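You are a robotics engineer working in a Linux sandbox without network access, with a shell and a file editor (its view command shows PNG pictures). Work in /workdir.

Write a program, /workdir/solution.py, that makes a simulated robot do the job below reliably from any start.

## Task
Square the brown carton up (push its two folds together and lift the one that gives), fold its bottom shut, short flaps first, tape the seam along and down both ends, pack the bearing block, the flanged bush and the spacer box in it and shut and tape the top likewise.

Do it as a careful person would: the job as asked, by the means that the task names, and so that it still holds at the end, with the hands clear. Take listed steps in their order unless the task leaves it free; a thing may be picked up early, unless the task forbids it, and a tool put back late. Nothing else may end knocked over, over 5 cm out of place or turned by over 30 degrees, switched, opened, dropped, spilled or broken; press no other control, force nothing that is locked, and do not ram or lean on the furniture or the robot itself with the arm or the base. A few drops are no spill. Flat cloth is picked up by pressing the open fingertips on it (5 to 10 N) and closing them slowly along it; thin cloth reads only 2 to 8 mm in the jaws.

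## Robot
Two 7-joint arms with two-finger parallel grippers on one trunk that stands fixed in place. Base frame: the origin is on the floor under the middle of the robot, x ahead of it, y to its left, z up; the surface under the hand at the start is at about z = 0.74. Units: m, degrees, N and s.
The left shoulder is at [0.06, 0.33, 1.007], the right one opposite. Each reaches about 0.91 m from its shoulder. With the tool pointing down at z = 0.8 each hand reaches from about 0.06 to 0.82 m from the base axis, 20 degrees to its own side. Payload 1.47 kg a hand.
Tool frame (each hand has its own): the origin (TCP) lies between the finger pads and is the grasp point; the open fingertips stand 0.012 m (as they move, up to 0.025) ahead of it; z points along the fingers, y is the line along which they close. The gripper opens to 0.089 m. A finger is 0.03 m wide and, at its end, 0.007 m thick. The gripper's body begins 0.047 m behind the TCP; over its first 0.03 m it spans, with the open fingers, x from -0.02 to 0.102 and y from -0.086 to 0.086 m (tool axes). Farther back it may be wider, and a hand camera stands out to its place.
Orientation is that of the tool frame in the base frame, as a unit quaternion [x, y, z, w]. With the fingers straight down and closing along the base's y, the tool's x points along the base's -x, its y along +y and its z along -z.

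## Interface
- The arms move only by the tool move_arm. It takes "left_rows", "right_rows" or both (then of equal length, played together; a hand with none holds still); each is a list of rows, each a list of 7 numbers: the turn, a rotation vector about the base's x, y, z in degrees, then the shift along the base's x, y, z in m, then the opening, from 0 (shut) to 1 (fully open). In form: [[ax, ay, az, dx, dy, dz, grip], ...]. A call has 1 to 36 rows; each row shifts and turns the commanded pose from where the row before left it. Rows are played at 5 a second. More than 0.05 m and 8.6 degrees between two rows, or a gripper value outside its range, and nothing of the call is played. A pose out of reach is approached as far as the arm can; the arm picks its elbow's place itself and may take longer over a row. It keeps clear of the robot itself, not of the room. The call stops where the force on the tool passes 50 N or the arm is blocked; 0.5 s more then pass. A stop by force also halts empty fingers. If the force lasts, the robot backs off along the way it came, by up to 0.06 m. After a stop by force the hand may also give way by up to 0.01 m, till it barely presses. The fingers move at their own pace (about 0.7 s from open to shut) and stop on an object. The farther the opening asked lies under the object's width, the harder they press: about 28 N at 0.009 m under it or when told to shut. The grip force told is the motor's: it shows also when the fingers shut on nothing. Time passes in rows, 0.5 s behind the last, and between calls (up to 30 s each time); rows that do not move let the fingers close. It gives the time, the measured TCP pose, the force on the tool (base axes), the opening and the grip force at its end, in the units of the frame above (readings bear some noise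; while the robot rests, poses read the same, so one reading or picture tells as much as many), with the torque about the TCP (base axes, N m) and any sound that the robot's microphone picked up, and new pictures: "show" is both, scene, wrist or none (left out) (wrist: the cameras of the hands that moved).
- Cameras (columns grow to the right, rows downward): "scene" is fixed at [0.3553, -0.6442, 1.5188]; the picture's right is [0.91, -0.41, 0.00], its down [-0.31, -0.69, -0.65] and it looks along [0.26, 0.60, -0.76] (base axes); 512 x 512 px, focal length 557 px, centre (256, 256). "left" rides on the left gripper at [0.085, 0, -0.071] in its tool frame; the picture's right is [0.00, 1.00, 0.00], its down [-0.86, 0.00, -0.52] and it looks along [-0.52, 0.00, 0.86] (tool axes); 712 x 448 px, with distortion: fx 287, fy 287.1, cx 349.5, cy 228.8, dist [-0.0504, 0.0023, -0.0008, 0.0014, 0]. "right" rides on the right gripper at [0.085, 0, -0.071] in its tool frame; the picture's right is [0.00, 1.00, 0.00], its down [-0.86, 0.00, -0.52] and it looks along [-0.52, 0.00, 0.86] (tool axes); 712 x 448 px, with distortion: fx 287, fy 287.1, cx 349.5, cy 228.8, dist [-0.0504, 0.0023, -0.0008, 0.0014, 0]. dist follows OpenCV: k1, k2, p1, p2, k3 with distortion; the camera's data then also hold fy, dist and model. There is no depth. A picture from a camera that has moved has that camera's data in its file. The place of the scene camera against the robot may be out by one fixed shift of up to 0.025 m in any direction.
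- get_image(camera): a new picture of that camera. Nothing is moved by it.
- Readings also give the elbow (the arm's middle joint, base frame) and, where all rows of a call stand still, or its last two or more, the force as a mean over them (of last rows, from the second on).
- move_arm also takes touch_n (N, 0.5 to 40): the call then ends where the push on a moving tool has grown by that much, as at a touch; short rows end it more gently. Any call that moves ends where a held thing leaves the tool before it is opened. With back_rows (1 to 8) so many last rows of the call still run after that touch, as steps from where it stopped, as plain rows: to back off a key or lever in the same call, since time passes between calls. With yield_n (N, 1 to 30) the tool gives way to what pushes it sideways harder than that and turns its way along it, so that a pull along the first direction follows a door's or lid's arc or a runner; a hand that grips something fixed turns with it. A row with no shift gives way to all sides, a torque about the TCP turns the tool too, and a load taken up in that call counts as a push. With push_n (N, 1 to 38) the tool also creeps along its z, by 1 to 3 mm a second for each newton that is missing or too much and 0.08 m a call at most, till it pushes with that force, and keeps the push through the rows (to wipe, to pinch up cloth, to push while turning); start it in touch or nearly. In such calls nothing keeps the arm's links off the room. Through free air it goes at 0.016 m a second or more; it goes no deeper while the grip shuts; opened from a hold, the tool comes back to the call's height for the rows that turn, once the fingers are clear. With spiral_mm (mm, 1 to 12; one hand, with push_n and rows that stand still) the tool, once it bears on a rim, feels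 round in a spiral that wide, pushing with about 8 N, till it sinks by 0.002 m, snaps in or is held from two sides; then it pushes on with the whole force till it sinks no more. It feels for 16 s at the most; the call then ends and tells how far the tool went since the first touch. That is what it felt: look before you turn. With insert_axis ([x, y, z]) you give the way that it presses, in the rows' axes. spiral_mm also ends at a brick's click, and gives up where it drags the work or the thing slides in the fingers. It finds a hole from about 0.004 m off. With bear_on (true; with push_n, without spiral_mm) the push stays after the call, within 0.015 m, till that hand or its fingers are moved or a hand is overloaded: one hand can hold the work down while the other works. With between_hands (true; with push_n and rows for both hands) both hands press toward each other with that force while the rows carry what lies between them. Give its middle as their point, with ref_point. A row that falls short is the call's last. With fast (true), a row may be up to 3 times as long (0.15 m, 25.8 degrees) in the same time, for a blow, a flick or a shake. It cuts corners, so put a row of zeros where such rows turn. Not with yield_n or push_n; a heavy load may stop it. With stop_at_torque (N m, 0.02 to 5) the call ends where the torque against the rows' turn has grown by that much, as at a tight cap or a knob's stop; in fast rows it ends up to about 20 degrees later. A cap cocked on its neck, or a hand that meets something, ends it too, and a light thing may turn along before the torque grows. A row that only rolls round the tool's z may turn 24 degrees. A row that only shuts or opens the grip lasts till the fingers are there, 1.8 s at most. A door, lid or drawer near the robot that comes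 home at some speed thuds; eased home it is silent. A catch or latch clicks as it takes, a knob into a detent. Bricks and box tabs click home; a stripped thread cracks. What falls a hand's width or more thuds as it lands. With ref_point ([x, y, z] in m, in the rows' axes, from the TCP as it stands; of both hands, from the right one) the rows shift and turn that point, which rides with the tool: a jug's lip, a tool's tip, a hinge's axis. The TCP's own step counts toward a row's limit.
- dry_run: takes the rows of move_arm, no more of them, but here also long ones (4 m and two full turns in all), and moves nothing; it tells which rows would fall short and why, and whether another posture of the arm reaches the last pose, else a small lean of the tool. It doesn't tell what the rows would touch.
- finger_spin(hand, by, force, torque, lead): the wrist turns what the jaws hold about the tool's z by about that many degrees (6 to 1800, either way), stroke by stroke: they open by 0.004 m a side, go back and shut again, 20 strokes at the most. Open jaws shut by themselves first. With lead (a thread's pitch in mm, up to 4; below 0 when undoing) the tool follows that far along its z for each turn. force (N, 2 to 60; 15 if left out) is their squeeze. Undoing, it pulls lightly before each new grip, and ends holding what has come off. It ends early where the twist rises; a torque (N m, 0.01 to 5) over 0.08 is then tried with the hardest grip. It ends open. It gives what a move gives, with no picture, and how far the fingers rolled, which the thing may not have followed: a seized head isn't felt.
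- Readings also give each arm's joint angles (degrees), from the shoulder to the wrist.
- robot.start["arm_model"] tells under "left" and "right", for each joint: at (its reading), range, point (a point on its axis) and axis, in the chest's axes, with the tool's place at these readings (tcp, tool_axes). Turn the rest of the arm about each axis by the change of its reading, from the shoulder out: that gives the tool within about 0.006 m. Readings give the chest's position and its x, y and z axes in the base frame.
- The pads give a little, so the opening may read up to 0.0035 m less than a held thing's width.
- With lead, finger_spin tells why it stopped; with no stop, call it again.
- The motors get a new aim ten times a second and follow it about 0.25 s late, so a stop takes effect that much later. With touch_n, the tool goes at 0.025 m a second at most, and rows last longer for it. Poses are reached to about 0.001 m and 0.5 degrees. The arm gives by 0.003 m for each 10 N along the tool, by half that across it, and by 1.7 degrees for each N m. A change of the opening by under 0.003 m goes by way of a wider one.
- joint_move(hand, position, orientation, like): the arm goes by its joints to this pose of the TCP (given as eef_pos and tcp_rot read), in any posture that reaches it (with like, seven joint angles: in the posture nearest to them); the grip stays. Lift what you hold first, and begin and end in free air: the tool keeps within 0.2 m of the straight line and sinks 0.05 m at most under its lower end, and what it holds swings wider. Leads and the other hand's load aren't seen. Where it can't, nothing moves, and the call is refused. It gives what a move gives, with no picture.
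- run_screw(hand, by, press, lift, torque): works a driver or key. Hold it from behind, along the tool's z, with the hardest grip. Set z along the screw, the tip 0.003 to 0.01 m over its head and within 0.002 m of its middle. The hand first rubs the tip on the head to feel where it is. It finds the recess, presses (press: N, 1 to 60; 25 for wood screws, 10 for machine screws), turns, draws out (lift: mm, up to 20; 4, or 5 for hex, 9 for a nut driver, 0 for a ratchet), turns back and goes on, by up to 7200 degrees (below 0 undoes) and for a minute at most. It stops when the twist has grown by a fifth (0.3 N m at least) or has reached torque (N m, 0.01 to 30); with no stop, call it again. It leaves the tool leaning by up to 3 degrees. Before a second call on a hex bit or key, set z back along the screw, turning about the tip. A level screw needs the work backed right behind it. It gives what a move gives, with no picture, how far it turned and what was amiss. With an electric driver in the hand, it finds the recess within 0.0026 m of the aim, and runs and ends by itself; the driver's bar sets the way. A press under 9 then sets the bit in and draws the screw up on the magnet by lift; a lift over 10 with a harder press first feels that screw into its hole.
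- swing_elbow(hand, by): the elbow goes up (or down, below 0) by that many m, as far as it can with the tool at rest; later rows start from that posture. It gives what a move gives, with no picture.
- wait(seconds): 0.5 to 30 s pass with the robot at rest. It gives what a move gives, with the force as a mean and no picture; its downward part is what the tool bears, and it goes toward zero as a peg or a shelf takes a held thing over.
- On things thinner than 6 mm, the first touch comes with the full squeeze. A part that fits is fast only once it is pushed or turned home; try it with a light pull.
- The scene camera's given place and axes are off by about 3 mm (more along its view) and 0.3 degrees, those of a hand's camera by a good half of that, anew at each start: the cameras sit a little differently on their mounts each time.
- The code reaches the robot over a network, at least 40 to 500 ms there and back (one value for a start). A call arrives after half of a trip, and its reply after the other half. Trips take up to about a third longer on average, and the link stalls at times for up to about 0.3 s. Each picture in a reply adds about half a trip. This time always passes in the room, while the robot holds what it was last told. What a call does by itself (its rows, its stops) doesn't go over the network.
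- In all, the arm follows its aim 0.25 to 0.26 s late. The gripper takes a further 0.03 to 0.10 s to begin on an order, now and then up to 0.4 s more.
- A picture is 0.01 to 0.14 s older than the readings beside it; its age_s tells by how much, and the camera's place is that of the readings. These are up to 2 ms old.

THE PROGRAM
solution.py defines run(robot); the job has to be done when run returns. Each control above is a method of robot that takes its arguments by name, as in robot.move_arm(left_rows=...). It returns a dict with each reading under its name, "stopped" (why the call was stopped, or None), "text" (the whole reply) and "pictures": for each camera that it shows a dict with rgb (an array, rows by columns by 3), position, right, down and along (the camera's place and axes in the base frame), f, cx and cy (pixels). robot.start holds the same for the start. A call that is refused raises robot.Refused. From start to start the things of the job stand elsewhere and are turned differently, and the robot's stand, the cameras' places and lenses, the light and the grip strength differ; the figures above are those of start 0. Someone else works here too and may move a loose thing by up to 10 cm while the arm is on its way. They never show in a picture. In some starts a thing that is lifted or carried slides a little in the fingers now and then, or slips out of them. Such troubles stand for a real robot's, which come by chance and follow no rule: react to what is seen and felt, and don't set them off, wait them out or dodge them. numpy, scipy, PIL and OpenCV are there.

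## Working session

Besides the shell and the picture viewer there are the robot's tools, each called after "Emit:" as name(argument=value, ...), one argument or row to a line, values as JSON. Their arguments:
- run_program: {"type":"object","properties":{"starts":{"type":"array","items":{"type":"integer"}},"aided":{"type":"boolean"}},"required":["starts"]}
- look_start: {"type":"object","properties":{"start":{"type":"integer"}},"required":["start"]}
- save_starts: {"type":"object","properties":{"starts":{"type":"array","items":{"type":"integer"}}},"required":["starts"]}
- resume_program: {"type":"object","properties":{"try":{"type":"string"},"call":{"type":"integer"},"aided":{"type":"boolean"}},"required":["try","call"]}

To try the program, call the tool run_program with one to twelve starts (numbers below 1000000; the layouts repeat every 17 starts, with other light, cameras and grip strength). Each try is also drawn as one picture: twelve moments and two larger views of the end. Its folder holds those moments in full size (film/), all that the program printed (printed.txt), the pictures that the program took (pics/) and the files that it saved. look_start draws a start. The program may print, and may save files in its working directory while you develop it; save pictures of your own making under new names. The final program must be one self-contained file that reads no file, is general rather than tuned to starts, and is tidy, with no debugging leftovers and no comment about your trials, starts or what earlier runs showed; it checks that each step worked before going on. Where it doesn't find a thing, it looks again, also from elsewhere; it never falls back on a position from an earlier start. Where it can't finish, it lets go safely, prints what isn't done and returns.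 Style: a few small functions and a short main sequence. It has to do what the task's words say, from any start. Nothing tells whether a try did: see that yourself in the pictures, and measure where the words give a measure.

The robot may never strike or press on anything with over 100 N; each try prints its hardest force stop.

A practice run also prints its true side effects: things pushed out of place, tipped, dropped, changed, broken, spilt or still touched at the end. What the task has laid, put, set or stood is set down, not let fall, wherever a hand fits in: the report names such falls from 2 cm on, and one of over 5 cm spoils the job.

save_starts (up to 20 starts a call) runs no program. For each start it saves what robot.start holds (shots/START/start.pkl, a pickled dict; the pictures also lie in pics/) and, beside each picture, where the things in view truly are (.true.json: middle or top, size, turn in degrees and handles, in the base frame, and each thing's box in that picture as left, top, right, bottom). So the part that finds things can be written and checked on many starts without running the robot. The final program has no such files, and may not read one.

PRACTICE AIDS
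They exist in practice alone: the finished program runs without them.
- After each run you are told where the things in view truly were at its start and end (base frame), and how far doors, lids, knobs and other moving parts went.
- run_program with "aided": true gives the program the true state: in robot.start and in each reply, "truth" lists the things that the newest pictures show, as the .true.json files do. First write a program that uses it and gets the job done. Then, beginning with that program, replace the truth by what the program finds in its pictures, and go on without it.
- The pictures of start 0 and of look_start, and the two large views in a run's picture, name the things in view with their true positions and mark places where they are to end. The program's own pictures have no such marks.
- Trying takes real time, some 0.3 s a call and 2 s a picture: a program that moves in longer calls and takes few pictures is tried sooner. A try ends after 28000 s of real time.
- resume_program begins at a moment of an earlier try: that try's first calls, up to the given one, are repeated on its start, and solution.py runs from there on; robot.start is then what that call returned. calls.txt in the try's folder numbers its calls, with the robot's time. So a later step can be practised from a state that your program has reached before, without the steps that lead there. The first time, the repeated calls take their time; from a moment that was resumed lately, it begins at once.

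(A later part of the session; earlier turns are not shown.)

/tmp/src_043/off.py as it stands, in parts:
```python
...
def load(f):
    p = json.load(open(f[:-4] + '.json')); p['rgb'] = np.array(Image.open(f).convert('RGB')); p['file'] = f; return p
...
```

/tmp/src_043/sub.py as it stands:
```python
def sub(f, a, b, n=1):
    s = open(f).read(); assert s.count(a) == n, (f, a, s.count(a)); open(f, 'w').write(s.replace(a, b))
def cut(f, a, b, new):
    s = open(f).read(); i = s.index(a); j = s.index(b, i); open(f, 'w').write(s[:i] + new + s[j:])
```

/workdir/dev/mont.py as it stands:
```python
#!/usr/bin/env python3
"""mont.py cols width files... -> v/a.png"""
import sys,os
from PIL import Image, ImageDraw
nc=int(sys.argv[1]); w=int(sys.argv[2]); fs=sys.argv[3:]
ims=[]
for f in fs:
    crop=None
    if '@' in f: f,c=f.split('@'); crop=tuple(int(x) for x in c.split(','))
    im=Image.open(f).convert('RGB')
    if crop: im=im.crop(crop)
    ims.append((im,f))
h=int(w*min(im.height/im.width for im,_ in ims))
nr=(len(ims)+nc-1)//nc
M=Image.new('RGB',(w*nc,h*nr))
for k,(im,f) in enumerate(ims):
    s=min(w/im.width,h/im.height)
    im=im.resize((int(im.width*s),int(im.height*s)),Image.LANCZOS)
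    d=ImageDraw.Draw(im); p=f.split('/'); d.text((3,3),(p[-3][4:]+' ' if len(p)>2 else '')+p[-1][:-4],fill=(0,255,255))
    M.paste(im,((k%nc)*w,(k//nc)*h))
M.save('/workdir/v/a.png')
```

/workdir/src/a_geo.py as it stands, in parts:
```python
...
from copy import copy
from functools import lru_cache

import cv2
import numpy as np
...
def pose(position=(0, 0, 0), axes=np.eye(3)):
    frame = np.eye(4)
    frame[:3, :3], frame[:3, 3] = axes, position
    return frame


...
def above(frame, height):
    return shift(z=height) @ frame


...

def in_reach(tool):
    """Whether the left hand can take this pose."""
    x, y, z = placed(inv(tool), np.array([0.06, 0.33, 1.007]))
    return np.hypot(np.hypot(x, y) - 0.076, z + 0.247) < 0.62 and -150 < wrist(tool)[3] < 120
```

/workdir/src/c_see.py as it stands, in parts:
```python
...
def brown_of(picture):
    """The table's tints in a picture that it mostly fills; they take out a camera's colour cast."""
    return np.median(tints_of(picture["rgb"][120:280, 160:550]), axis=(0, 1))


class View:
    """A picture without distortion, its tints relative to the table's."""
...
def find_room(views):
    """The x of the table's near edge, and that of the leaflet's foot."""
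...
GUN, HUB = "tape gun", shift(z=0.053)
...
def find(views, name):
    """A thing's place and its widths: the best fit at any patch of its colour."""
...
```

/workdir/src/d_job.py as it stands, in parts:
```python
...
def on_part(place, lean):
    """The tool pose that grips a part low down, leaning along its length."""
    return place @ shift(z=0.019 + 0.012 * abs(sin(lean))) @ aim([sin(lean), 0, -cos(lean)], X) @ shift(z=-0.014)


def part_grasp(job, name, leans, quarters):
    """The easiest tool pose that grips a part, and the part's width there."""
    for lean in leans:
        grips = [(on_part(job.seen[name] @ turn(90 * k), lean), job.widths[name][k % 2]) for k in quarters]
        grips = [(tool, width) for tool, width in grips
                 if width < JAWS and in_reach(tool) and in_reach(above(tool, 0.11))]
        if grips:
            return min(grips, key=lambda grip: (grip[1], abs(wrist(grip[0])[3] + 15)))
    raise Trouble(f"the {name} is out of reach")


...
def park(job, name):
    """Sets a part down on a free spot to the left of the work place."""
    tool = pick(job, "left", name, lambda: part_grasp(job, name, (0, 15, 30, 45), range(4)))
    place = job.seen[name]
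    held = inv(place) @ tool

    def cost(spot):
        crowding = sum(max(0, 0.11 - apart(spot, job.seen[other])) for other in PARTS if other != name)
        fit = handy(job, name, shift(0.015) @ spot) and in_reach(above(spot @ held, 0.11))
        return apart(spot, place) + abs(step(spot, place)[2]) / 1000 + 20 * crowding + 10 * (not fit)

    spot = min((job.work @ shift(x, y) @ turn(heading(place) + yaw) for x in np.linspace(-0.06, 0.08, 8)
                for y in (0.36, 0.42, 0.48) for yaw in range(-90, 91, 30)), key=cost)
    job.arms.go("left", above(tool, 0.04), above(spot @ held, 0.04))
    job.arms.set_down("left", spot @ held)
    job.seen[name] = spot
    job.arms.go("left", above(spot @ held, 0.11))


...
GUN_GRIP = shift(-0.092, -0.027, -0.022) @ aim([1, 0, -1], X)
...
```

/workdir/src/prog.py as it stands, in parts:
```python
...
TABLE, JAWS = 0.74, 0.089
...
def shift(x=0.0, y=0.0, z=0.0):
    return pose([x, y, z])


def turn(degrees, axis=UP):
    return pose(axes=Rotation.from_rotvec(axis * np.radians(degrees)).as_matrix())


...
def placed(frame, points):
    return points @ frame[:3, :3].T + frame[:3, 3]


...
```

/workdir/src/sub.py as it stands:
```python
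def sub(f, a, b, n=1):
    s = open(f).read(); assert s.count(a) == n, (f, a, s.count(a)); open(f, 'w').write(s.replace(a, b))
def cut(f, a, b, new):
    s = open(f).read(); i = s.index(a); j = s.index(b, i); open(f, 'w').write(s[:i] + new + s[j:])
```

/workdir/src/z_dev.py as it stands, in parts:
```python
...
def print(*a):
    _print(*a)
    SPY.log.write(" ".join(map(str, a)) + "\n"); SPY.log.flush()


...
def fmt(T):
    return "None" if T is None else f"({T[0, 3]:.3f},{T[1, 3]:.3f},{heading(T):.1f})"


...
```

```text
truly, at the start (base frame, m): brown carton middle [0.529, -0.14, 0.742], turned -71.0 degrees; bearing block middle [0.446, 0.058, 0.753], turned 19.0 degrees; brown carton inside top [0.487, -0.155, 0.818], turned -71.0 degrees; flanged bush middle [0.58, 0.078, 0.755], turned 158.0 degrees; spacer box middle [0.586, 0.226, 0.755], turned -86.0 degrees; brown carton back bottom flap middle [0.493, -0.311, 0.751], turned to 0.0 degrees (shut 90.0, open 0.0); brown carton front bottom flap middle [0.445, -0.169, 0.742], turned to 0.0 degrees (shut 90.0, open 0.0); brown carton left bottom flap middle [0.44, -0.144, 0.748], turned to 0.0 degrees (shut 90.0, open 0.0); brown carton back wall middle [0.577, -0.282, 0.751], turned to 178.0 degrees (shut 90.0, open 0.0); brown carton right bottom flap middle [0.505, -0.333, 0.744], turned to -0.0 degrees (shut 90.0, open 0.0); brown carton left wall middle [0.521, -0.116, 0.748], turned to 2.0 degrees (shut 90.0, open 0.0); brown carton right wall middle [0.586, -0.306, 0.744], turned to 2.0 degrees (shut 90.0, open 0.0); brown carton back top flap middle [0.661, -0.253, 0.751], turned to 0.0 degrees (shut 90.0, open 0.0); brown carton left top flap middle [0.601, -0.089, 0.748], turned to 0.0 degrees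 (shut 90.0, open 0.0); brown carton front top flap middle [0.613, -0.111, 0.742], turned to 0.0 degrees (shut 90.0, open 0.0); brown carton right top flap middle [0.666, -0.278, 0.744], turned to -0.0 degrees (shut 90.0, open 0.0)
truly, at the end (base frame, m): brown carton middle [0.497, -0.071, 0.792], turned 154.0 degrees; brown carton front top flap middle [0.514, -0.037, 0.843], turned to 90.3 degrees (shut 90.0, open 0.0); brown carton back top flap middle [0.547, 0.033, 0.843], turned to 90.3 degrees (shut 90.0, open 0.0); brown carton right top flap middle [0.474, 0.027, 0.839], turned to 89.9 degrees (shut 90.0, open 0.0); brown carton left top flap middle [0.587, -0.031, 0.839], turned to 89.9 degrees (shut 90.0, open 0.0); brown carton back wall middle [0.564, 0.068, 0.792], turned to 90.9 degrees (shut 90.0, open 0.0); brown carton right wall middle [0.439, 0.044, 0.792], turned to 89.1 degrees (shut 90.0, open 0.0); brown carton left wall middle [0.622, -0.047, 0.792], turned to 89.1 degrees (shut 90.0, open 0.0)
truly, parts that move: brown carton back bottom flap turns from 90 (shut) to 0 (open) degrees: 0 at the start, -1.5 to 90.3 on the way, 90 at the end; brown carton front bottom flap turns from 90 (shut) to 0 (open) degrees: 0 at the start, -1.5 to 90.3 on the way, 90 at the end; brown carton left bottom flap turns from 90 (shut) to 0 (open) degrees: 0 at the start, 0 to 115.7 on the way, 89.7 at the end; brown carton back wall turns from 90 (shut) to 0 (open) degrees: 178 at the start, 69 to 178 on the way, 90.9 at the end; brown carton right bottom flap turns from 90 (shut) to 0 (open) degrees: -0 at the start, -0 to 114.1 on the way, 89.7 at the end; brown carton left wall turns from 90 (shut) to 0 (open) degrees: 2 at the start, 2 to 111 on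 the way, 89.1 at the end; brown carton right wall turns from 90 (shut) to 0 (open) degrees: 2 at the start, 2 to 111 on the way, 89.1 at the end; brown carton back top flap turns from 90 (shut) to 0 (open) degrees: 0 at the start, -0.8 to 90.3 on the way, 90.3 at the end
The carton is packed, shut and taped.

start 114: the program ran to its end; ended at 927 s after 457 calls; force stops 0; side effects: none; picture: runs/049_start114/film.png
truly, at the start (base frame, m): brown carton middle [0.66, 0.012, 0.742], turned -91.0 degrees; bearing block middle [0.64, 0.166, 0.753], turned 21.0 degrees; brown carton inside top [0.616, 0.013, 0.818], turned -91.0 degrees; flanged bush middle [0.506, 0.264, 0.755], turned -15.0 degrees; spacer box middle [0.637, 0.284, 0.755], turned -175.0 degrees; brown carton back bottom flap middle [0.568, -0.136, 0.751], turned to 0.0 degrees (shut 90.0, open 0.0); brown carton right bottom flap middle [0.572, -0.161, 0.744], turned to -0.0 degrees (shut 90.0, open 0.0); brown carton front bottom flap middle [0.571, 0.014, 0.742], turned to 0.0 degrees (shut 90.0, open 0.0); brown carton left bottom flap middle [0.576, 0.039, 0.748], turned to 0.0 degrees (shut 90.0, open 0.0); brown carton back wall middle [0.657, -0.137, 0.751], turned to 178.0 degrees (shut 90.0, open 0.0); brown carton left wall middle [0.661, 0.038, 0.748], turned to 2.0 degrees (shut 90.0, open 0.0); brown carton back top flap middle [0.746, -0.139, 0.751], turned to 0.0 degrees (shut 90.0, open 0.0); brown carton front top flap middle [0.749, 0.011, 0.742], turned to 0.0 degrees (shut 90.0, open 0.0); brown carton left top flap middle [0.746, 0.036, 0.748], turned to 0.0 degrees (shut 90.0, open 0.0)
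truly, at the end (base frame, m): brown carton middle [0.533, -0.074, 0.792], turned 158.0 degrees; brown carton front top flap middle [0.548, -0.038, 0.843], turned to 90.1 degrees (shut 90.0, open 0.0); brown carton back top flap middle [0.575, 0.034, 0.843], turned to 90.2 degrees (shut 90.0, open 0.0); brown carton right top flap middle [0.502, 0.022, 0.839], turned to 89.9 degrees (shut 90.0, open 0.0); brown carton left top flap middle [0.62, -0.027, 0.839], turned to 89.9 degrees (shut 90.0, open 0.0); brown carton back wall middle [0.589, 0.069, 0.792], turned to 90.7 degrees (shut 90.0, open 0.0); brown carton right wall middle [0.467, 0.036, 0.792], turned to 89.3 degrees (shut 90.0, open 0.0); brown carton left wall middle [0.656, -0.041, 0.792], turned to 89.3 degrees (shut 90.0, open 0.0)
truly, parts that move: brown carton back bottom flap turns from 90 (shut) to 0 (open) degrees: 0 at the start, -1.5 to 90.3 on the way, 90 at the end; brown carton right bottom flap turns from 90 (shut) to 0 (open) degrees: -0 at the start, -0 to 111.6 on the way, 89.7 at the end; brown carton front bottom flap turns from 90 (shut) to 0 (open) degrees: 0 at the start, -1.5 to 90.3 on the way, 90 at the end; brown carton left bottom flap turns from 90 (shut) to 0 (open) degrees: 0 at the start, 0 to 115.7 on the way, 89.7 at the end; brown carton back wall turns from 90 (shut) to 0 (open) degrees: 178 at the start, 69.4 to 178 on the way, 90.7 at the end; brown carton left wall turns from 90 (shut) to 0 (open) degrees: 2 at the start, 2 to 110.6 on the way, 89.3 at the end; brown carton back top flap turns from 90 (shut) to 0 (open) degrees: 0 at the start, -0.5 to 90.3 on the way, 90.2 at the end; brown carton front top flap turns from 90 (shut) to 0 (open) degrees: 0 at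 the start, -1 to 90.3 on the way, 90.1 at the end
The carton is packed, shut and taped.

start 115: the program ran to its end; ended at 111 s after 91 calls; force stops 0; side effects: none; picture: runs/049_start115/film.png
truly, at the start (base frame, m): brown carton middle [0.635, -0.117, 0.742], turned -75.0 degrees; bearing block middle [0.688, 0.062, 0.753], turned 108.0 degrees; brown carton inside top [0.591, -0.129, 0.818], turned -75.0 degrees; flanged bush middle [0.778, 0.05, 0.755], turned 17.0 degrees; spacer box middle [0.584, 0.116, 0.755], turned -26.0 degrees; brown carton left bottom flap middle [0.546, -0.115, 0.748], turned to 0.0 degrees (shut 90.0, open 0.0); brown carton front bottom flap middle [0.549, -0.141, 0.742], turned to 0.0 degrees (shut 90.0, open 0.0); brown carton back bottom flap middle [0.588, -0.285, 0.751], turned to 0.0 degrees (shut 90.0, open 0.0); brown carton left wall middle [0.628, -0.093, 0.748], turned to 2.0 degrees (shut 90.0, open 0.0); brown carton back wall middle [0.674, -0.262, 0.751], turned to 178.0 degrees (shut 90.0, open 0.0); brown carton left top flap middle [0.71, -0.071, 0.748], turned to 0.0 degrees (shut 90.0, open 0.0); brown carton front top flap middle [0.72, -0.094, 0.742], turned to 0.0 degrees (shut 90.0, open 0.0)
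truly, at the end (base frame, m): brown carton middle [0.635, -0.117, 0.742], turned -75.0 degrees; bearing block middle [0.64, 0.478, 0.753], turned 108.0 degrees; brown carton inside top [0.591, -0.129, 0.818], turned -75.0 degrees; flanged bush middle [0.822, -0.015, 0.755], turned 15.0 degrees; spacer box middle [0.581, 0.359, 0.755], turned -26.0 degrees; brown carton left top flap middle [0.71, -0.071, 0.748], turned to 0.0 degrees (shut 90.0, open 0.0); brown carton front top flap middle [0.72, -0.094, 0.742], turned to 0.0 degrees (shut 90.0, open 0.0); brown carton left wall middle [0.628, -0.093, 0.748], turned to 2.0 degrees (shut 90.0, open 0.0)
truly, parts that move: brown carton left bottom flap turns from 90 (shut) to 0 (open) degrees: 0 at the start, 0 to 0 on the way, 0 at the end; brown carton front bottom flap turns from 90 (shut) to 0 (open) degrees: 0 at the start, 0 to 0 on the way, 0 at the end; brown carton back bottom flap turns from 90 (shut) to 0 (open) degrees: 0 at the start, 0 to 0 on the way, 0 at the end; brown carton left wall turns from 90 (shut) to 0 (open) degrees: 2 at the start, 2 to 2 on the way, 2 at the end; brown carton back wall turns from 90 (shut) to 0 (open) degrees: 178 at the start, 178 to 178 on the way, 178 at the end; brown carton left top flap turns from 90 (shut) to 0 (open) degrees: 0 at the start, 0 to 0 on the way, 0 at the end; brown carton front top flap turns from 90 (shut) to 0 (open) degrees: 0 at the start, 0 to 0 on the way, 0 at the end; brown carton back top flap turns from 90 (shut) to 0 (open) degrees: 0 at the start, 0 to 0 on the way, 0 at the end
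Stopped: the flanged bush is out of reach. Not done: make room; bring the carton to the work place; square it up; stand it bottom up; fold the short bottom flaps; turn it for taping; fold the long bottom flaps; tape the bottom; put the gun back; set it straight; tip it on its end; stand it on its bottom; turn it for packing; pack the flanged bush; pack the bearing block; pack the spacer box; fold the short top flaps; turn it for taping again; fold the long top flaps; tape the top; put the gun back again

start 116: the program ran to its end; ended at 927 s after 437 calls; force stops 0; side effects: none; picture: runs/049_start116/film.png
truly, at the start (base frame, m): brown carton middle [0.557, -0.066, 0.742], turned -73.0 degrees; bearing block middle [0.399, 0.179, 0.753], turned 112.0 degrees; brown carton inside top [0.514, -0.078, 0.818], turned -73.0 degrees; flanged bush middle [0.575, 0.095, 0.755], turned 80.0 degrees; spacer box middle [0.542, 0.192, 0.755], turned -43.0 degrees; brown carton back bottom flap middle [0.515, -0.234, 0.751], turned to 0.0 degrees (shut 90.0, open 0.0); brown carton front bottom flap middle [0.472, -0.091, 0.742], turned to 0.0 degrees (shut 90.0, open 0.0); brown carton left bottom flap middle [0.469, -0.066, 0.748], turned to 0.0 degrees (shut 90.0, open 0.0); brown carton back wall middle [0.6, -0.209, 0.751], turned to 178.0 degrees (shut 90.0, open 0.0); brown carton left wall middle [0.55, -0.041, 0.748], turned to 2.0 degrees (shut 90.0, open 0.0); brown carton right wall middle [0.607, -0.234, 0.744], turned to 2.0 degrees (shut 90.0, open 0.0); brown carton left top flap middle [0.631, -0.017, 0.748], turned to 0.0 degrees (shut 90.0, open 0.0); brown carton back top flap middle [0.685, -0.184, 0.751], turned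 to 0.0 degrees (shut 90.0, open 0.0); brown carton front top flap middle [0.642, -0.04, 0.742], turned to 0.0 degrees (shut 90.0, open 0.0)
truly, at the end (base frame, m): brown carton middle [0.532, -0.078, 0.792], turned 157.0 degrees; brown carton front top flap middle [0.547, -0.042, 0.843], turned to 90.2 degrees (shut 90.0, open 0.0); brown carton back top flap middle [0.575, 0.03, 0.843], turned to 90.2 degrees (shut 90.0, open 0.0); brown carton right top flap middle [0.502, 0.019, 0.839], turned to 89.9 degrees (shut 90.0, open 0.0); brown carton left top flap middle [0.62, -0.031, 0.839], turned to 89.9 degrees (shut 90.0, open 0.0); brown carton back wall middle [0.59, 0.065, 0.792], turned to 90.8 degrees (shut 90.0, open 0.0); brown carton right wall middle [0.467, 0.033, 0.792], turned to 89.2 degrees (shut 90.0, open 0.0); brown carton left wall middle [0.655, -0.045, 0.792], turned to 89.2 degrees (shut 90.0, open 0.0)
truly, parts that move: brown carton back bottom flap turns from 90 (shut) to 0 (open) degrees: 0 at the start, -1.5 to 90.3 on the way, 90 at the end; brown carton front bottom flap turns from 90 (shut) to 0 (open) degrees: 0 at the start, -1.5 to 90.3 on the way, 90 at the end; brown carton left bottom flap turns from 90 (shut) to 0 (open) degrees: 0 at the start, 0 to 116 on the way, 89.7 at the end; brown carton back wall turns from 90 (shut) to 0 (open) degrees: 178 at the start, 68.9 to 178 on the way, 90.8 at the end; brown carton left wall turns from 90 (shut) to 0 (open) degrees: 2 at the start, 2 to 111.1 on the way, 89.2 at the end; brown carton right wall turns from 90 (shut) to 0 (open) degrees: 2 at the start, 2 to 111.1 on the way, 89.2 at the end; brown carton left top flap turns from 90 (shut) to 0 (open) degrees: 0 at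 the start, 0 to 112.2 on the way, 89.9 at the end; brown carton back top flap turns from 90 (shut) to 0 (open) degrees: 0 at the start, -0.7 to 90.3 on the way, 90.2 at the end
The carton is packed, shut and taped.

start 117: the program ran to its end; ended at 1015 s after 477 calls; force stops 0; side effects: none; picture: runs/049_start117/film.png
truly, at the start (base frame, m): brown carton middle [0.446, -0.017, 0.742], turned -91.0 degrees; bearing block middle [0.451, 0.17, 0.753], turned -163.0 degrees; brown carton inside top [0.402, -0.016, 0.818], turned -91.0 degrees; flanged bush middle [0.58, 0.189, 0.755], turned -93.0 degrees; spacer box middle [0.65, 0.315, 0.755], turned 9.0 degrees; brown carton back wall middle [0.443, -0.167, 0.751], turned to 178.0 degrees (shut 90.0, open 0.0); brown carton left wall middle [0.447, 0.008, 0.748], turned to 2.0 degrees (shut 90.0, open 0.0); brown carton back top flap middle [0.532, -0.169, 0.751], turned to 0.0 degrees (shut 90.0, open 0.0); brown carton right wall middle [0.443, -0.192, 0.744], turned to 2.0 degrees (shut 90.0, open 0.0); brown carton back bottom flap middle [0.354, -0.165, 0.751], turned to 0.0 degrees (shut 90.0, open 0.0); brown carton left top flap middle [0.532, 0.006, 0.748], turned to 0.0 degrees (shut 90.0, open 0.0); brown carton front top flap middle [0.535, -0.019, 0.742], turned to 0.0 degrees (shut 90.0, open 0.0); brown carton right top flap middle [0.528, -0.194, 0.744], turned to -0.0 degrees (shut 90.0, open 0.0); brown carton left bottom flap middle [0.362, 0.009, 0.748], turned to 0.0 degrees (shut 90.0, open 0.0); brown carton front bottom flap middle [0.357, -0.016, 0.742], turned to 0.0 degrees (shut 90.0, open 0.0); brown carton right bottom flap middle [0.358, -0.191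, 0.744], turned to -0.0 degrees (shut 90.0, open 0.0)
truly, at the end (base frame, m): brown carton middle [0.452, -0.068, 0.792], turned 149.0 degrees; brown carton front top flap middle [0.472, -0.036, 0.843], turned to 90.2 degrees (shut 90.0, open 0.0); brown carton right top flap middle [0.437, 0.032, 0.839], turned to 89.9 degrees (shut 90.0, open 0.0); brown carton back top flap middle [0.51, 0.032, 0.843], turned to 90.2 degrees (shut 90.0, open 0.0); brown carton left top flap middle [0.545, -0.035, 0.839], turned to 89.9 degrees (shut 90.0, open 0.0); brown carton right wall middle [0.404, 0.051, 0.792], turned to 89.0 degrees (shut 90.0, open 0.0); brown carton back wall middle [0.53, 0.064, 0.792], turned to 91.0 degrees (shut 90.0, open 0.0); brown carton left wall middle [0.578, -0.055, 0.792], turned to 89.0 degrees (shut 90.0, open 0.0); red tape gun middle [0.55, -0.451, 0.769], turned 33.0 degrees
truly, parts that move: brown carton back wall turns from 90 (shut) to 0 (open) degrees: 178 at the start, 69.2 to 178 on the way, 91 at the end; brown carton left wall turns from 90 (shut) to 0 (open) degrees: 2 at the start, 2 to 110.8 on the way, 89 at the end; brown carton back top flap turns from 90 (shut) to 0 (open) degrees: 0 at the start, -0.3 to 90.3 on the way, 90.2 at the end; brown carton right wall turns from 90 (shut) to 0 (open) degrees: 2 at the start, 2 to 110.8 on the way, 89 at the end; brown carton back bottom flap turns from 90 (shut) to 0 (open) degrees: 0 at the start, -1.5 to 90.3 on the way, 90 at the end; brown carton left top flap turns from 90 (shut) to 0 (open) degrees: 0 at the start, 0 to 112.7 on the way, 89.9 at the end; brown carton front top flap turns from 90 (shut) to 0 (open) degrees: 0 at the start, -0.6 to 90.3 on the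 way, 90.2 at the end; brown carton right top flap turns from 90 (shut) to 0 (open) degrees: -0 at the start, -0 to 113.3 on the way, 89.9 at the end
The carton is packed, shut and taped.

start 118: the program ran to its end; ended at 940 s after 429 calls; force stops 0; side effects: none; picture: runs/049_start118/film.png
truly, at the start (base frame, m): brown carton middle [0.63, -0.145, 0.742], turned -90.0 degrees; bearing block middle [0.454, 0.109, 0.753], turned -87.0 degrees; brown carton inside top [0.585, -0.145, 0.818], turned -90.0 degrees; flanged bush middle [0.553, 0.025, 0.755], turned 26.0 degrees; spacer box middle [0.768, 0.0, 0.755], turned 84.0 degrees; brown carton back bottom flap middle [0.541, -0.295, 0.751], turned to 0.0 degrees (shut 90.0, open 0.0); brown carton left bottom flap middle [0.545, -0.12, 0.748], turned to 0.0 degrees (shut 90.0, open 0.0); brown carton front bottom flap middle [0.541, -0.145, 0.742], turned to 0.0 degrees (shut 90.0, open 0.0); brown carton right bottom flap middle [0.545, -0.32, 0.744], turned to -0.0 degrees (shut 90.0, open 0.0); brown carton left wall middle [0.63, -0.12, 0.748], turned to 2.0 degrees (shut 90.0, open 0.0); brown carton back wall middle [0.63, -0.295, 0.751], turned to 178.0 degrees (shut 90.0, open 0.0); brown carton right wall middle [0.63, -0.32, 0.744], turned to 2.0 degrees (shut 90.0, open 0.0); brown carton left top flap middle [0.715, -0.12, 0.748], turned to 0.0 degrees (shut 90.0, open 0.0)
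truly, at the end (base frame, m): brown carton middle [0.535, -0.08, 0.792], turned 158.0 degrees; brown carton front top flap middle [0.549, -0.045, 0.843], turned to 90.2 degrees (shut 90.0, open 0.0); brown carton back top flap middle [0.576, 0.028, 0.843], turned to 90.2 degrees (shut 90.0, open 0.0); brown carton right top flap middle [0.504, 0.016, 0.839], turned to 89.9 degrees (shut 90.0, open 0.0); brown carton left top flap middle [0.621, -0.033, 0.839], turned to 89.9 degrees (shut 90.0, open 0.0); brown carton back wall middle [0.591, 0.063, 0.792], turned to 91.0 degrees (shut 90.0, open 0.0); brown carton right wall middle [0.468, 0.03, 0.792], turned to 89.0 degrees (shut 90.0, open 0.0); brown carton left wall middle [0.657, -0.047, 0.792], turned to 89.0 degrees (shut 90.0, open 0.0)
truly, parts that move: brown carton back bottom flap turns from 90 (shut) to 0 (open) degrees: 0 at the start, -1.5 to 90.3 on the way, 90 at the end; brown carton left bottom flap turns from 90 (shut) to 0 (open) degrees: 0 at the start, 0 to 116.3 on the way, 89.7 at the end; brown carton front bottom flap turns from 90 (shut) to 0 (open) degrees: 0 at the start, -1.5 to 90.3 on the way, 90 at the end; brown carton right bottom flap turns from 90 (shut) to 0 (open) degrees: -0 at the start, -0 to 112.7 on the way, 89.7 at the end; brown carton left wall turns from 90 (shut) to 0 (open) degrees: 2 at the start, 2 to 110.8 on the way, 89 at the end; brown carton back wall turns from 90 (shut) to 0 (open) degrees: 178 at the start, 69.2 to 178 on the way, 91 at the end; brown carton right wall turns from 90 (shut) to 0 (open) degrees: 2 at the start, 2 to 110.8 on the way, 89 at the end; brown carton left top flap turns from 90 (shut) to 0 (open) degrees: 0 at the start, 0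 to 113.9 on the way, 89.9 at the end
The carton is packed, shut and taped.

start 119: the program ran to its end; ended at 1018 s after 488 calls; force stops 0; side effects: none; picture: runs/049_start119/film.png
truly, at the start (base frame, m): brown carton middle [0.596, -0.143, 0.742], turned -96.0 degrees; bearing block middle [0.726, 0.14, 0.753], turned -59.0 degrees; brown carton inside top [0.552, -0.138, 0.818], turned -96.0 degrees; flanged bush middle [0.668, 0.048, 0.755], turned 69.0 degrees; spacer box middle [0.49, 0.099, 0.755], turned -81.0 degrees; brown carton back bottom flap middle [0.492, -0.283, 0.751], turned to 0.0 degrees (shut 90.0, open 0.0); brown carton right bottom flap middle [0.494, -0.308, 0.744], turned to -0.0 degrees (shut 90.0, open 0.0); brown carton front bottom flap middle [0.508, -0.134, 0.742], turned to 0.0 degrees (shut 90.0, open 0.0); brown carton left bottom flap middle [0.514, -0.109, 0.748], turned to 0.0 degrees (shut 90.0, open 0.0); brown carton back wall middle [0.581, -0.292, 0.751], turned to 178.0 degrees (shut 90.0, open 0.0); brown carton right wall middle [0.578, -0.317, 0.744], turned to 2.0 degrees (shut 90.0, open 0.0); brown carton left wall middle [0.599, -0.118, 0.748], turned to 2.0 degrees (shut 90.0, open 0.0); brown carton back top flap middle [0.669, -0.301, 0.751], turned to 0.0 degrees (shut 90.0, open 0.0); brown carton right top flap middle [0.663, -0.325, 0.744], turned to -0.0 degrees (shut 90.0, open 0.0); brown carton left top flap middle [0.683, -0.126, 0.748], turned to 0.0 degrees (shut 90.0, open 0.0); brown carton front top flap middle [0.684, -0.152, 0.742], turned to 0.0 degrees (shut 90.0, open 0.0)
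truly, at the end (base frame, m): brown carton middle [0.535, -0.073, 0.792], turned 158.0 degrees; brown carton front top flap middle [0.549, -0.038, 0.843], turned to 90.2 degrees (shut 90.0, open 0.0); brown carton back top flap middle [0.576, 0.035, 0.843], turned to 90.2 degrees (shut 90.0, open 0.0); brown carton right top flap middle [0.504, 0.023, 0.839], turned to 89.9 degrees (shut 90.0, open 0.0); brown carton left top flap middle [0.621, -0.026, 0.839], turned to 89.9 degrees (shut 90.0, open 0.0); brown carton back wall middle [0.59, 0.07, 0.792], turned to 90.9 degrees (shut 90.0, open 0.0); brown carton right wall middle [0.468, 0.037, 0.792], turned to 89.1 degrees (shut 90.0, open 0.0); brown carton left wall middle [0.657, -0.04, 0.792], turned to 89.1 degrees (shut 90.0, open 0.0); leaflet middle [0.864, -0.205, 0.873], turned -86.0 degrees
truly, parts that move: brown carton back bottom flap turns from 90 (shut) to 0 (open) degrees: 0 at the start, -1.5 to 90.3 on the way, 90 at the end; brown carton right bottom flap turns from 90 (shut) to 0 (open) degrees: -0 at the start, -0 to 112.6 on the way, 89.7 at the end; brown carton front bottom flap turns from 90 (shut) to 0 (open) degrees: 0 at the start, -1.5 to 90.3 on the way, 90 at the end; brown carton left bottom flap turns from 90 (shut) to 0 (open) degrees: 0 at the start, 0 to 117.4 on the way, 89.7 at the end; brown carton back wall turns from 90 (shut) to 0 (open) degrees: 178 at the start, 68.3 to 178 on the way, 90.9 at the end; brown carton right wall turns from 90 (shut) to 0 (open) degrees: 2 at the start, 2 to 111.7 on the way, 89.1 at the end; brown carton left wall turns from 90 (shut) to 0 (open) degrees: 2 at the start, 2 to 111.7 on the way, 89.1 at the end; brown carton back top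 flap turns from 90 (shut) to 0 (open) degrees: 0 at the start, -0.5 to 90.3 on the way, 90.2 at the end
The carton is packed, shut and taped.

start 120: the program ran to its end; ended at 1012 s after 442 calls; force stops 0; side effects: none; picture: runs/049_start120/film.png
truly, at the start (base frame, m): brown carton middle [0.66, -0.108, 0.742], turned -90.0 degrees; bearing block middle [0.745, 0.161, 0.753], turned -142.0 degrees; brown carton inside top [0.616, -0.108, 0.818], turned -90.0 degrees; flanged bush middle [0.544, 0.131, 0.755], turned -24.0 degrees; spacer box middle [0.529, 0.208, 0.755], turned -3.0 degrees; brown carton back bottom flap middle [0.572, -0.259, 0.751], turned to 0.0 degrees (shut 90.0, open 0.0); brown carton front bottom flap middle [0.571, -0.109, 0.742], turned to 0.0 degrees (shut 90.0, open 0.0); brown carton left bottom flap middle [0.575, -0.084, 0.748], turned to 0.0 degrees (shut 90.0, open 0.0); brown carton right bottom flap middle [0.576, -0.284, 0.744], turned to -0.0 degrees (shut 90.0, open 0.0); brown carton back wall middle [0.661, -0.258, 0.751], turned to 178.0 degrees (shut 90.0, open 0.0); brown carton left wall middle [0.66, -0.083, 0.748], turned to 2.0 degrees (shut 90.0, open 0.0); brown carton right wall middle [0.661, -0.283, 0.744], turned to 2.0 degrees (shut 90.0, open 0.0)
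truly, at the end (base frame, m): brown carton middle [0.564, -0.079, 0.792], turned 158.0 degrees; brown carton front top flap middle [0.578, -0.044, 0.843], turned to 90.2 degrees (shut 90.0, open 0.0); brown carton back top flap middle [0.605, 0.029, 0.843], turned to 90.2 degrees (shut 90.0, open 0.0); brown carton right top flap middle [0.532, 0.017, 0.839], turned to 89.9 degrees (shut 90.0, open 0.0); brown carton left top flap middle [0.65, -0.032, 0.839], turned to 89.9 degrees (shut 90.0, open 0.0); brown carton back wall middle [0.619, 0.064, 0.792], turned to 91.0 degrees (shut 90.0, open 0.0); brown carton right wall middle [0.497, 0.03, 0.792], turned to 89.0 degrees (shut 90.0, open 0.0); brown carton left wall middle [0.686, -0.046, 0.792], turned to 89.0 degrees (shut 90.0, open 0.0)
truly, parts that move: brown carton back bottom flap turns from 90 (shut) to 0 (open) degrees: 0 at the start, -1.5 to 90.3 on the way, 90 at the end; brown carton front bottom flap turns from 90 (shut) to 0 (open) degrees: 0 at the start, -1.5 to 90.3 on the way, 90 at the end; brown carton left bottom flap turns from 90 (shut) to 0 (open) degrees: 0 at the start, 0 to 116.6 on the way, 89.7 at the end; brown carton right bottom flap turns from 90 (shut) to 0 (open) degrees: -0 at the start, -0 to 112.1 on the way, 89.7 at the end; brown carton back wall turns from 90 (shut) to 0 (open) degrees: 178 at the start, 68.2 to 178 on the way, 91 at the end; brown carton left wall turns from 90 (shut) to 0 (open) degrees: 2 at the start, 2 to 111.8 on the way, 89 at the end; brown carton right wall turns from 90 (shut) to 0 (open) degrees: 2 at the start, 2 to 111.8 on the way, 89 at the end; brown carton back top flap turns from 90 (shut) to 0 (open) degrees: 0 at the start, -0.5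 to 90.3 on the way, 90.2 at the end
The carton is packed, shut and taped.

start 121: the program ran to its end; ended at 962 s after 483 calls; force stops 0; side effects: none; picture: runs/049_start121/film.png
truly, at the start (base frame, m): brown carton middle [0.524, -0.146, 0.742], turned -90.0 degrees; bearing block middle [0.587, 0.088, 0.753], turned -56.0 degrees; brown carton inside top [0.479, -0.147, 0.818], turned -90.0 degrees; flanged bush middle [0.463, 0.086, 0.755], turned -140.0 degrees; spacer box middle [0.514, 0.005, 0.755], turned 6.0 degrees; brown carton back bottom flap middle [0.436, -0.297, 0.751], turned to 0.0 degrees (shut 90.0, open 0.0); brown carton back wall middle [0.525, -0.296, 0.751], turned to 178.0 degrees (shut 90.0, open 0.0); brown carton front bottom flap middle [0.435, -0.147, 0.742], turned to 0.0 degrees (shut 90.0, open 0.0); brown carton back top flap middle [0.613, -0.296, 0.751], turned to 0.0 degrees (shut 90.0, open 0.0); brown carton left bottom flap middle [0.439, -0.122, 0.748], turned to 0.0 degrees (shut 90.0, open 0.0); brown carton left wall middle [0.524, -0.121, 0.748], turned to 2.0 degrees (shut 90.0, open 0.0); brown carton front top flap middle [0.613, -0.146, 0.742], turned to 0.0 degrees (shut 90.0, open 0.0); brown carton left top flap middle [0.609, -0.121, 0.748], turned to 0.0 degrees (shut 90.0, open 0.0); red tape gun middle [0.632, -0.551, 0.769], turned 30.0 degrees
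truly, at the end (base frame, m): brown carton middle [0.535, -0.074, 0.792], turned 158.0 degrees; brown carton front top flap middle [0.55, -0.038, 0.843], turned to 90.1 degrees (shut 90.0, open 0.0); brown carton back top flap middle [0.577, 0.034, 0.843], turned to 90.2 degrees (shut 90.0, open 0.0); brown carton right top flap middle [0.505, 0.022, 0.839], turned to 89.9 degrees (shut 90.0, open 0.0); brown carton left top flap middle [0.622, -0.027, 0.839], turned to 89.9 degrees (shut 90.0, open 0.0); brown carton back wall middle [0.592, 0.069, 0.792], turned to 90.9 degrees (shut 90.0, open 0.0); brown carton right wall middle [0.469, 0.036, 0.792], turned to 89.1 degrees (shut 90.0, open 0.0); brown carton left wall middle [0.658, -0.041, 0.792], turned to 89.1 degrees (shut 90.0, open 0.0)
truly, parts that move: brown carton back bottom flap turns from 90 (shut) to 0 (open) degrees: 0 at the start, -1.5 to 90.3 on the way, 90 at the end; brown carton back wall turns from 90 (shut) to 0 (open) degrees: 178 at the start, 68.4 to 178 on the way, 90.9 at the end; brown carton front bottom flap turns from 90 (shut) to 0 (open) degrees: 0 at the start, -1.5 to 90.3 on the way, 90 at the end; brown carton back top flap turns from 90 (shut) to 0 (open) degrees: 0 at the start, -0.4 to 90.3 on the way, 90.2 at the end; brown carton left bottom flap turns from 90 (shut) to 0 (open) degrees: 0 at the start, 0 to 117.4 on the way, 89.7 at the end; brown carton left wall turns from 90 (shut) to 0 (open) degrees: 2 at the start, 2 to 111.6 on the way, 89.1 at the end; brown carton front top flap turns from 90 (shut) to 0 (open) degrees: 0 at the start, -0.9 to 90.3 on the way, 90.1 at the end; brown carton left top flap turns from 90 (shut) to 0 (open) degrees: 0 at the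 start, 0 to 112.6 on the way, 89.9 at the end
The carton is packed, shut and taped.
```

```bash
cd /workdir; ls runs/049_start108/pics | grep png | tr '\n' ' ' | cut -c1-900; echo; sed -n '150,200p' runs/049_start108/calls.txt | cut -c1-140 | head -50; ls runs/049_start115/pics | grep png | tr '\n' ' '
```

```text
000_left.png 000_right.png 000_scene.png 005_left.png 006_right.png 010_left.png 026_left.png 042_left.png 047_left.png 063_left.png 082_left.png 083_right.png 094_left.png 095_right.png 117_left.png 118_right.png 134_left.png 135_right.png 150_left.png 151_right.png 164_left.png 165_right.png 185_left.png 186_right.png 195_right.png 212_left.png 213_right.png 222_right.png 225_right.png 228_right.png 232_right.png 235_right.png 238_right.png 251_left.png 252_right.png 261_right.png 264_right.png 267_right.png 270_right.png 273_right.png 276_right.png 289_left.png 290_right.png 299_right.png 302_right.png 305_right.png 308_right.png 311_right.png 314_right.png 327_left.png 328_right.png 337_right.png 340_right.png 343_right.png 346_right.png 349_right.png 352_right.png 365_left.png 366_right.png 375_right.png 378_right.png 381_right.png 384_right.png 387_right.png 390_right.png 403_left.

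150 309.0 s joint_move
151 310.1 s joint_move
152 310.8 s move_arm
153 310.9 s get_image
154 311.1 s get_image
155 316.1 s joint_move
156 321.2 s move_arm
157 322.8 s move_arm
158 323.7 s move_arm
159 325.1 s move_arm
160 330.5 s move_arm
161 331.3 s move_arm
162 331.4 s get_image
163 333.4 s move_arm
164 336.0 s move_arm
165 337.2 s move_arm
166 340.5 s move_arm
167 344.2 s move_arm
168 345.3 s wait
169 347.3 s move_arm
170 348.6 s move_arm
171 349.4 s move_arm
172 351.6 s move_arm
173 356.4 s move_arm
174 357.9 s joint_move
175 359.7 s joint_move
176 360.5 s move_arm
177 360.6 s get_image
178 360.7 s get_image
179 366.2 s joint_move
180 371.4 s move_arm
181 373.0 s move_arm
182 374.0 s move_arm
183 375.4 s move_arm
184 380.9 s move_arm
185 381.7 s move_arm
186 381.8 s get_image
187 384.4 s move_arm
188 385.2 s move_arm
189 385.3 s get_image
190 387.7 s move_arm
191 389.2 s move_arm
192 389.3 s get_image
193 391.1 s move_arm
194 391.9 s move_arm
195 392.0 s get_image
196 394.5 s move_arm
197 395.3 s move_arm
198 395.4 s get_image
199 396.8 s move_arm
000_left.png 000_right.png 000_scene.png 005_left.png 006_right.png 010_left.png 026_left.png 042_left.png 052_left.png 
```

```bash
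cd /workdir && P=runs/049_start108/pics; python3 dev/mont.py 3 520 $P/195_right.png $P/222_right.png $P/225_right.png $P/228_right.png runs/049_start115/pics/052_left.png $(ls runs/049_start115/film/* | sed -n 12p)
```

```text
(no output)
```

View /workdir/v/a.png

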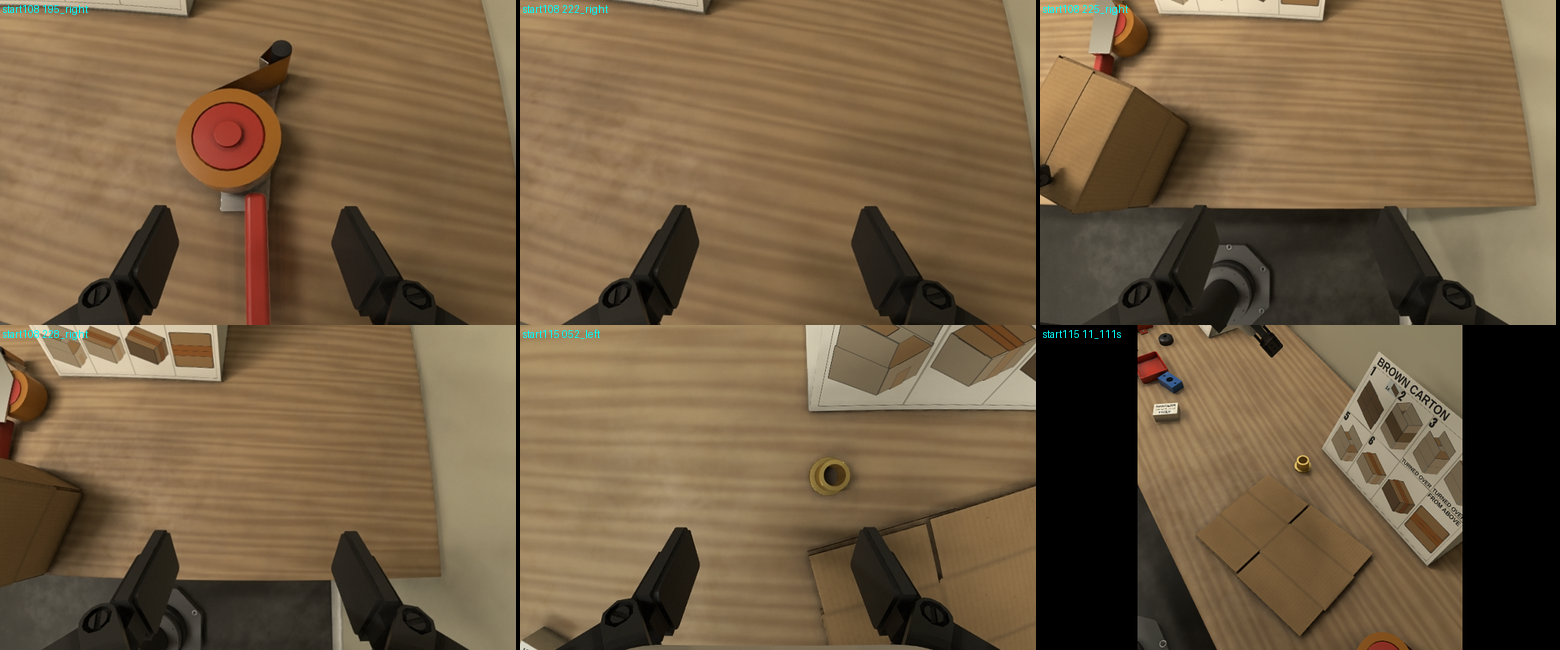

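```bash
cd /workdir/src && cat > t16.py <<'E'
from off import *
def metric(tool, side=1):
    x, y, z = placed(inv(tool), np.array([0.06, side*0.33, 1.007]))
    return np.hypot(np.hypot(x, y) - 0.076, z + 0.247)
t=shift(0.601,-0.507,TABLE)@turn(88.7)@HUB@GUN_GRIP; t[:3,3]=[0.626,-0.594,0.888]; print('limit',metric(t,-1))
for p in [(0.822,-0.015),(0.86,-0.04),(0.92,0.22),(0.87,0.02)]:
    for off in 0,24,45:
        rad=np.degrees(np.arctan2(p[1]-0.33,p[0]-0.06))
        print(p,off,[round(float(metric(on_part(shift(*p,TABLE)@turn(rad+off),l))),3) for l in (30,45,60,70)])
d='/workdir/runs/049_start108/pics/'
ps=[load(d+f) for f in ('005_left.png','006_right.png')]; br=[brown_of(p) for p in ps]; print([b.tolist() for b in br])
vs=[View(p,b) for p,b in zip(ps,br)]; print(find_room(vs), fmt(find([View(load(d+'195_right.png'),br[1])],GUN)[0]))
E
python3 t16.py
```

```text
limit 0.6492681897621279
(0.822, -0.015) 0 [0.642, 0.608, 0.598, 0.606]
(0.822, -0.015) 24 [0.653, 0.62, 0.604, 0.6]
(0.822, -0.015) 45 [0.679, 0.653, 0.64, 0.638]
(0.86, -0.04) 0 [0.687, 0.652, 0.641, 0.648]
(0.86, -0.04) 24 [0.698, 0.664, 0.647, 0.644]
(0.86, -0.04) 45 [0.723, 0.697, 0.684, 0.681]
(0.92, 0.22) 0 [0.673, 0.638, 0.627, 0.635]
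(0.92, 0.22) 24 [0.683, 0.65, 0.633, 0.63]
(0.92, 0.22) 45 [0.709, 0.683, 0.67, 0.667]
(0.87, 0.02) 0 [0.673, 0.638, 0.628, 0.635]
(0.87, 0.02) 24 [0.684, 0.65, 0.634, 0.63]
(0.87, 0.02) 45 [0.709, 0.684, 0.67, 0.668]
[[4.947178840637207, 0.21690654754638672, -0.3320040702819824], [4.750925064086914, 0.24724221229553223, -0.37238478660583496]]
(np.float64(0.4688156247138977), np.float64(0.9268394112586975)) (0.718,-0.541,9.5)
```

```bash
cd /workdir/src && python3 - <<'E'
from sub import *
sub('a_geo.py','''def in_reach(tool):
    """Whether the left hand can take this pose."""''','''def in_reach(tool, spare=0.03):
    """Whether the left hand can take this pose, with some reach to spare."""''')
sub('a_geo.py','< 0.62 and','< 0.65 - spare and')
sub('a_geo.py','from functools import lru_cache\n','from functools import lru_cache\nfrom itertools import product\n')
sub('d_job.py','    for lean in leans:\n','    for spare, lean in product((0.03, 0.005), leans):\n')
sub('d_job.py','in_reach(tool) and in_reach(above(tool, 0.11))]','in_reach(tool, spare) and in_reach(above(tool, 0.11), spare)]')
sub('d_job.py','(0, 15, 30, 45), range(4)','(0, 15, 30, 45, 60), range(4)')
E
cd ..; P=runs/049_start108/pics; python3 dev/mont.py 2 712 $P/212_left.png $P/213_right.png $P/235_right.png $P/238_right.png
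```

```text
(no output)
```

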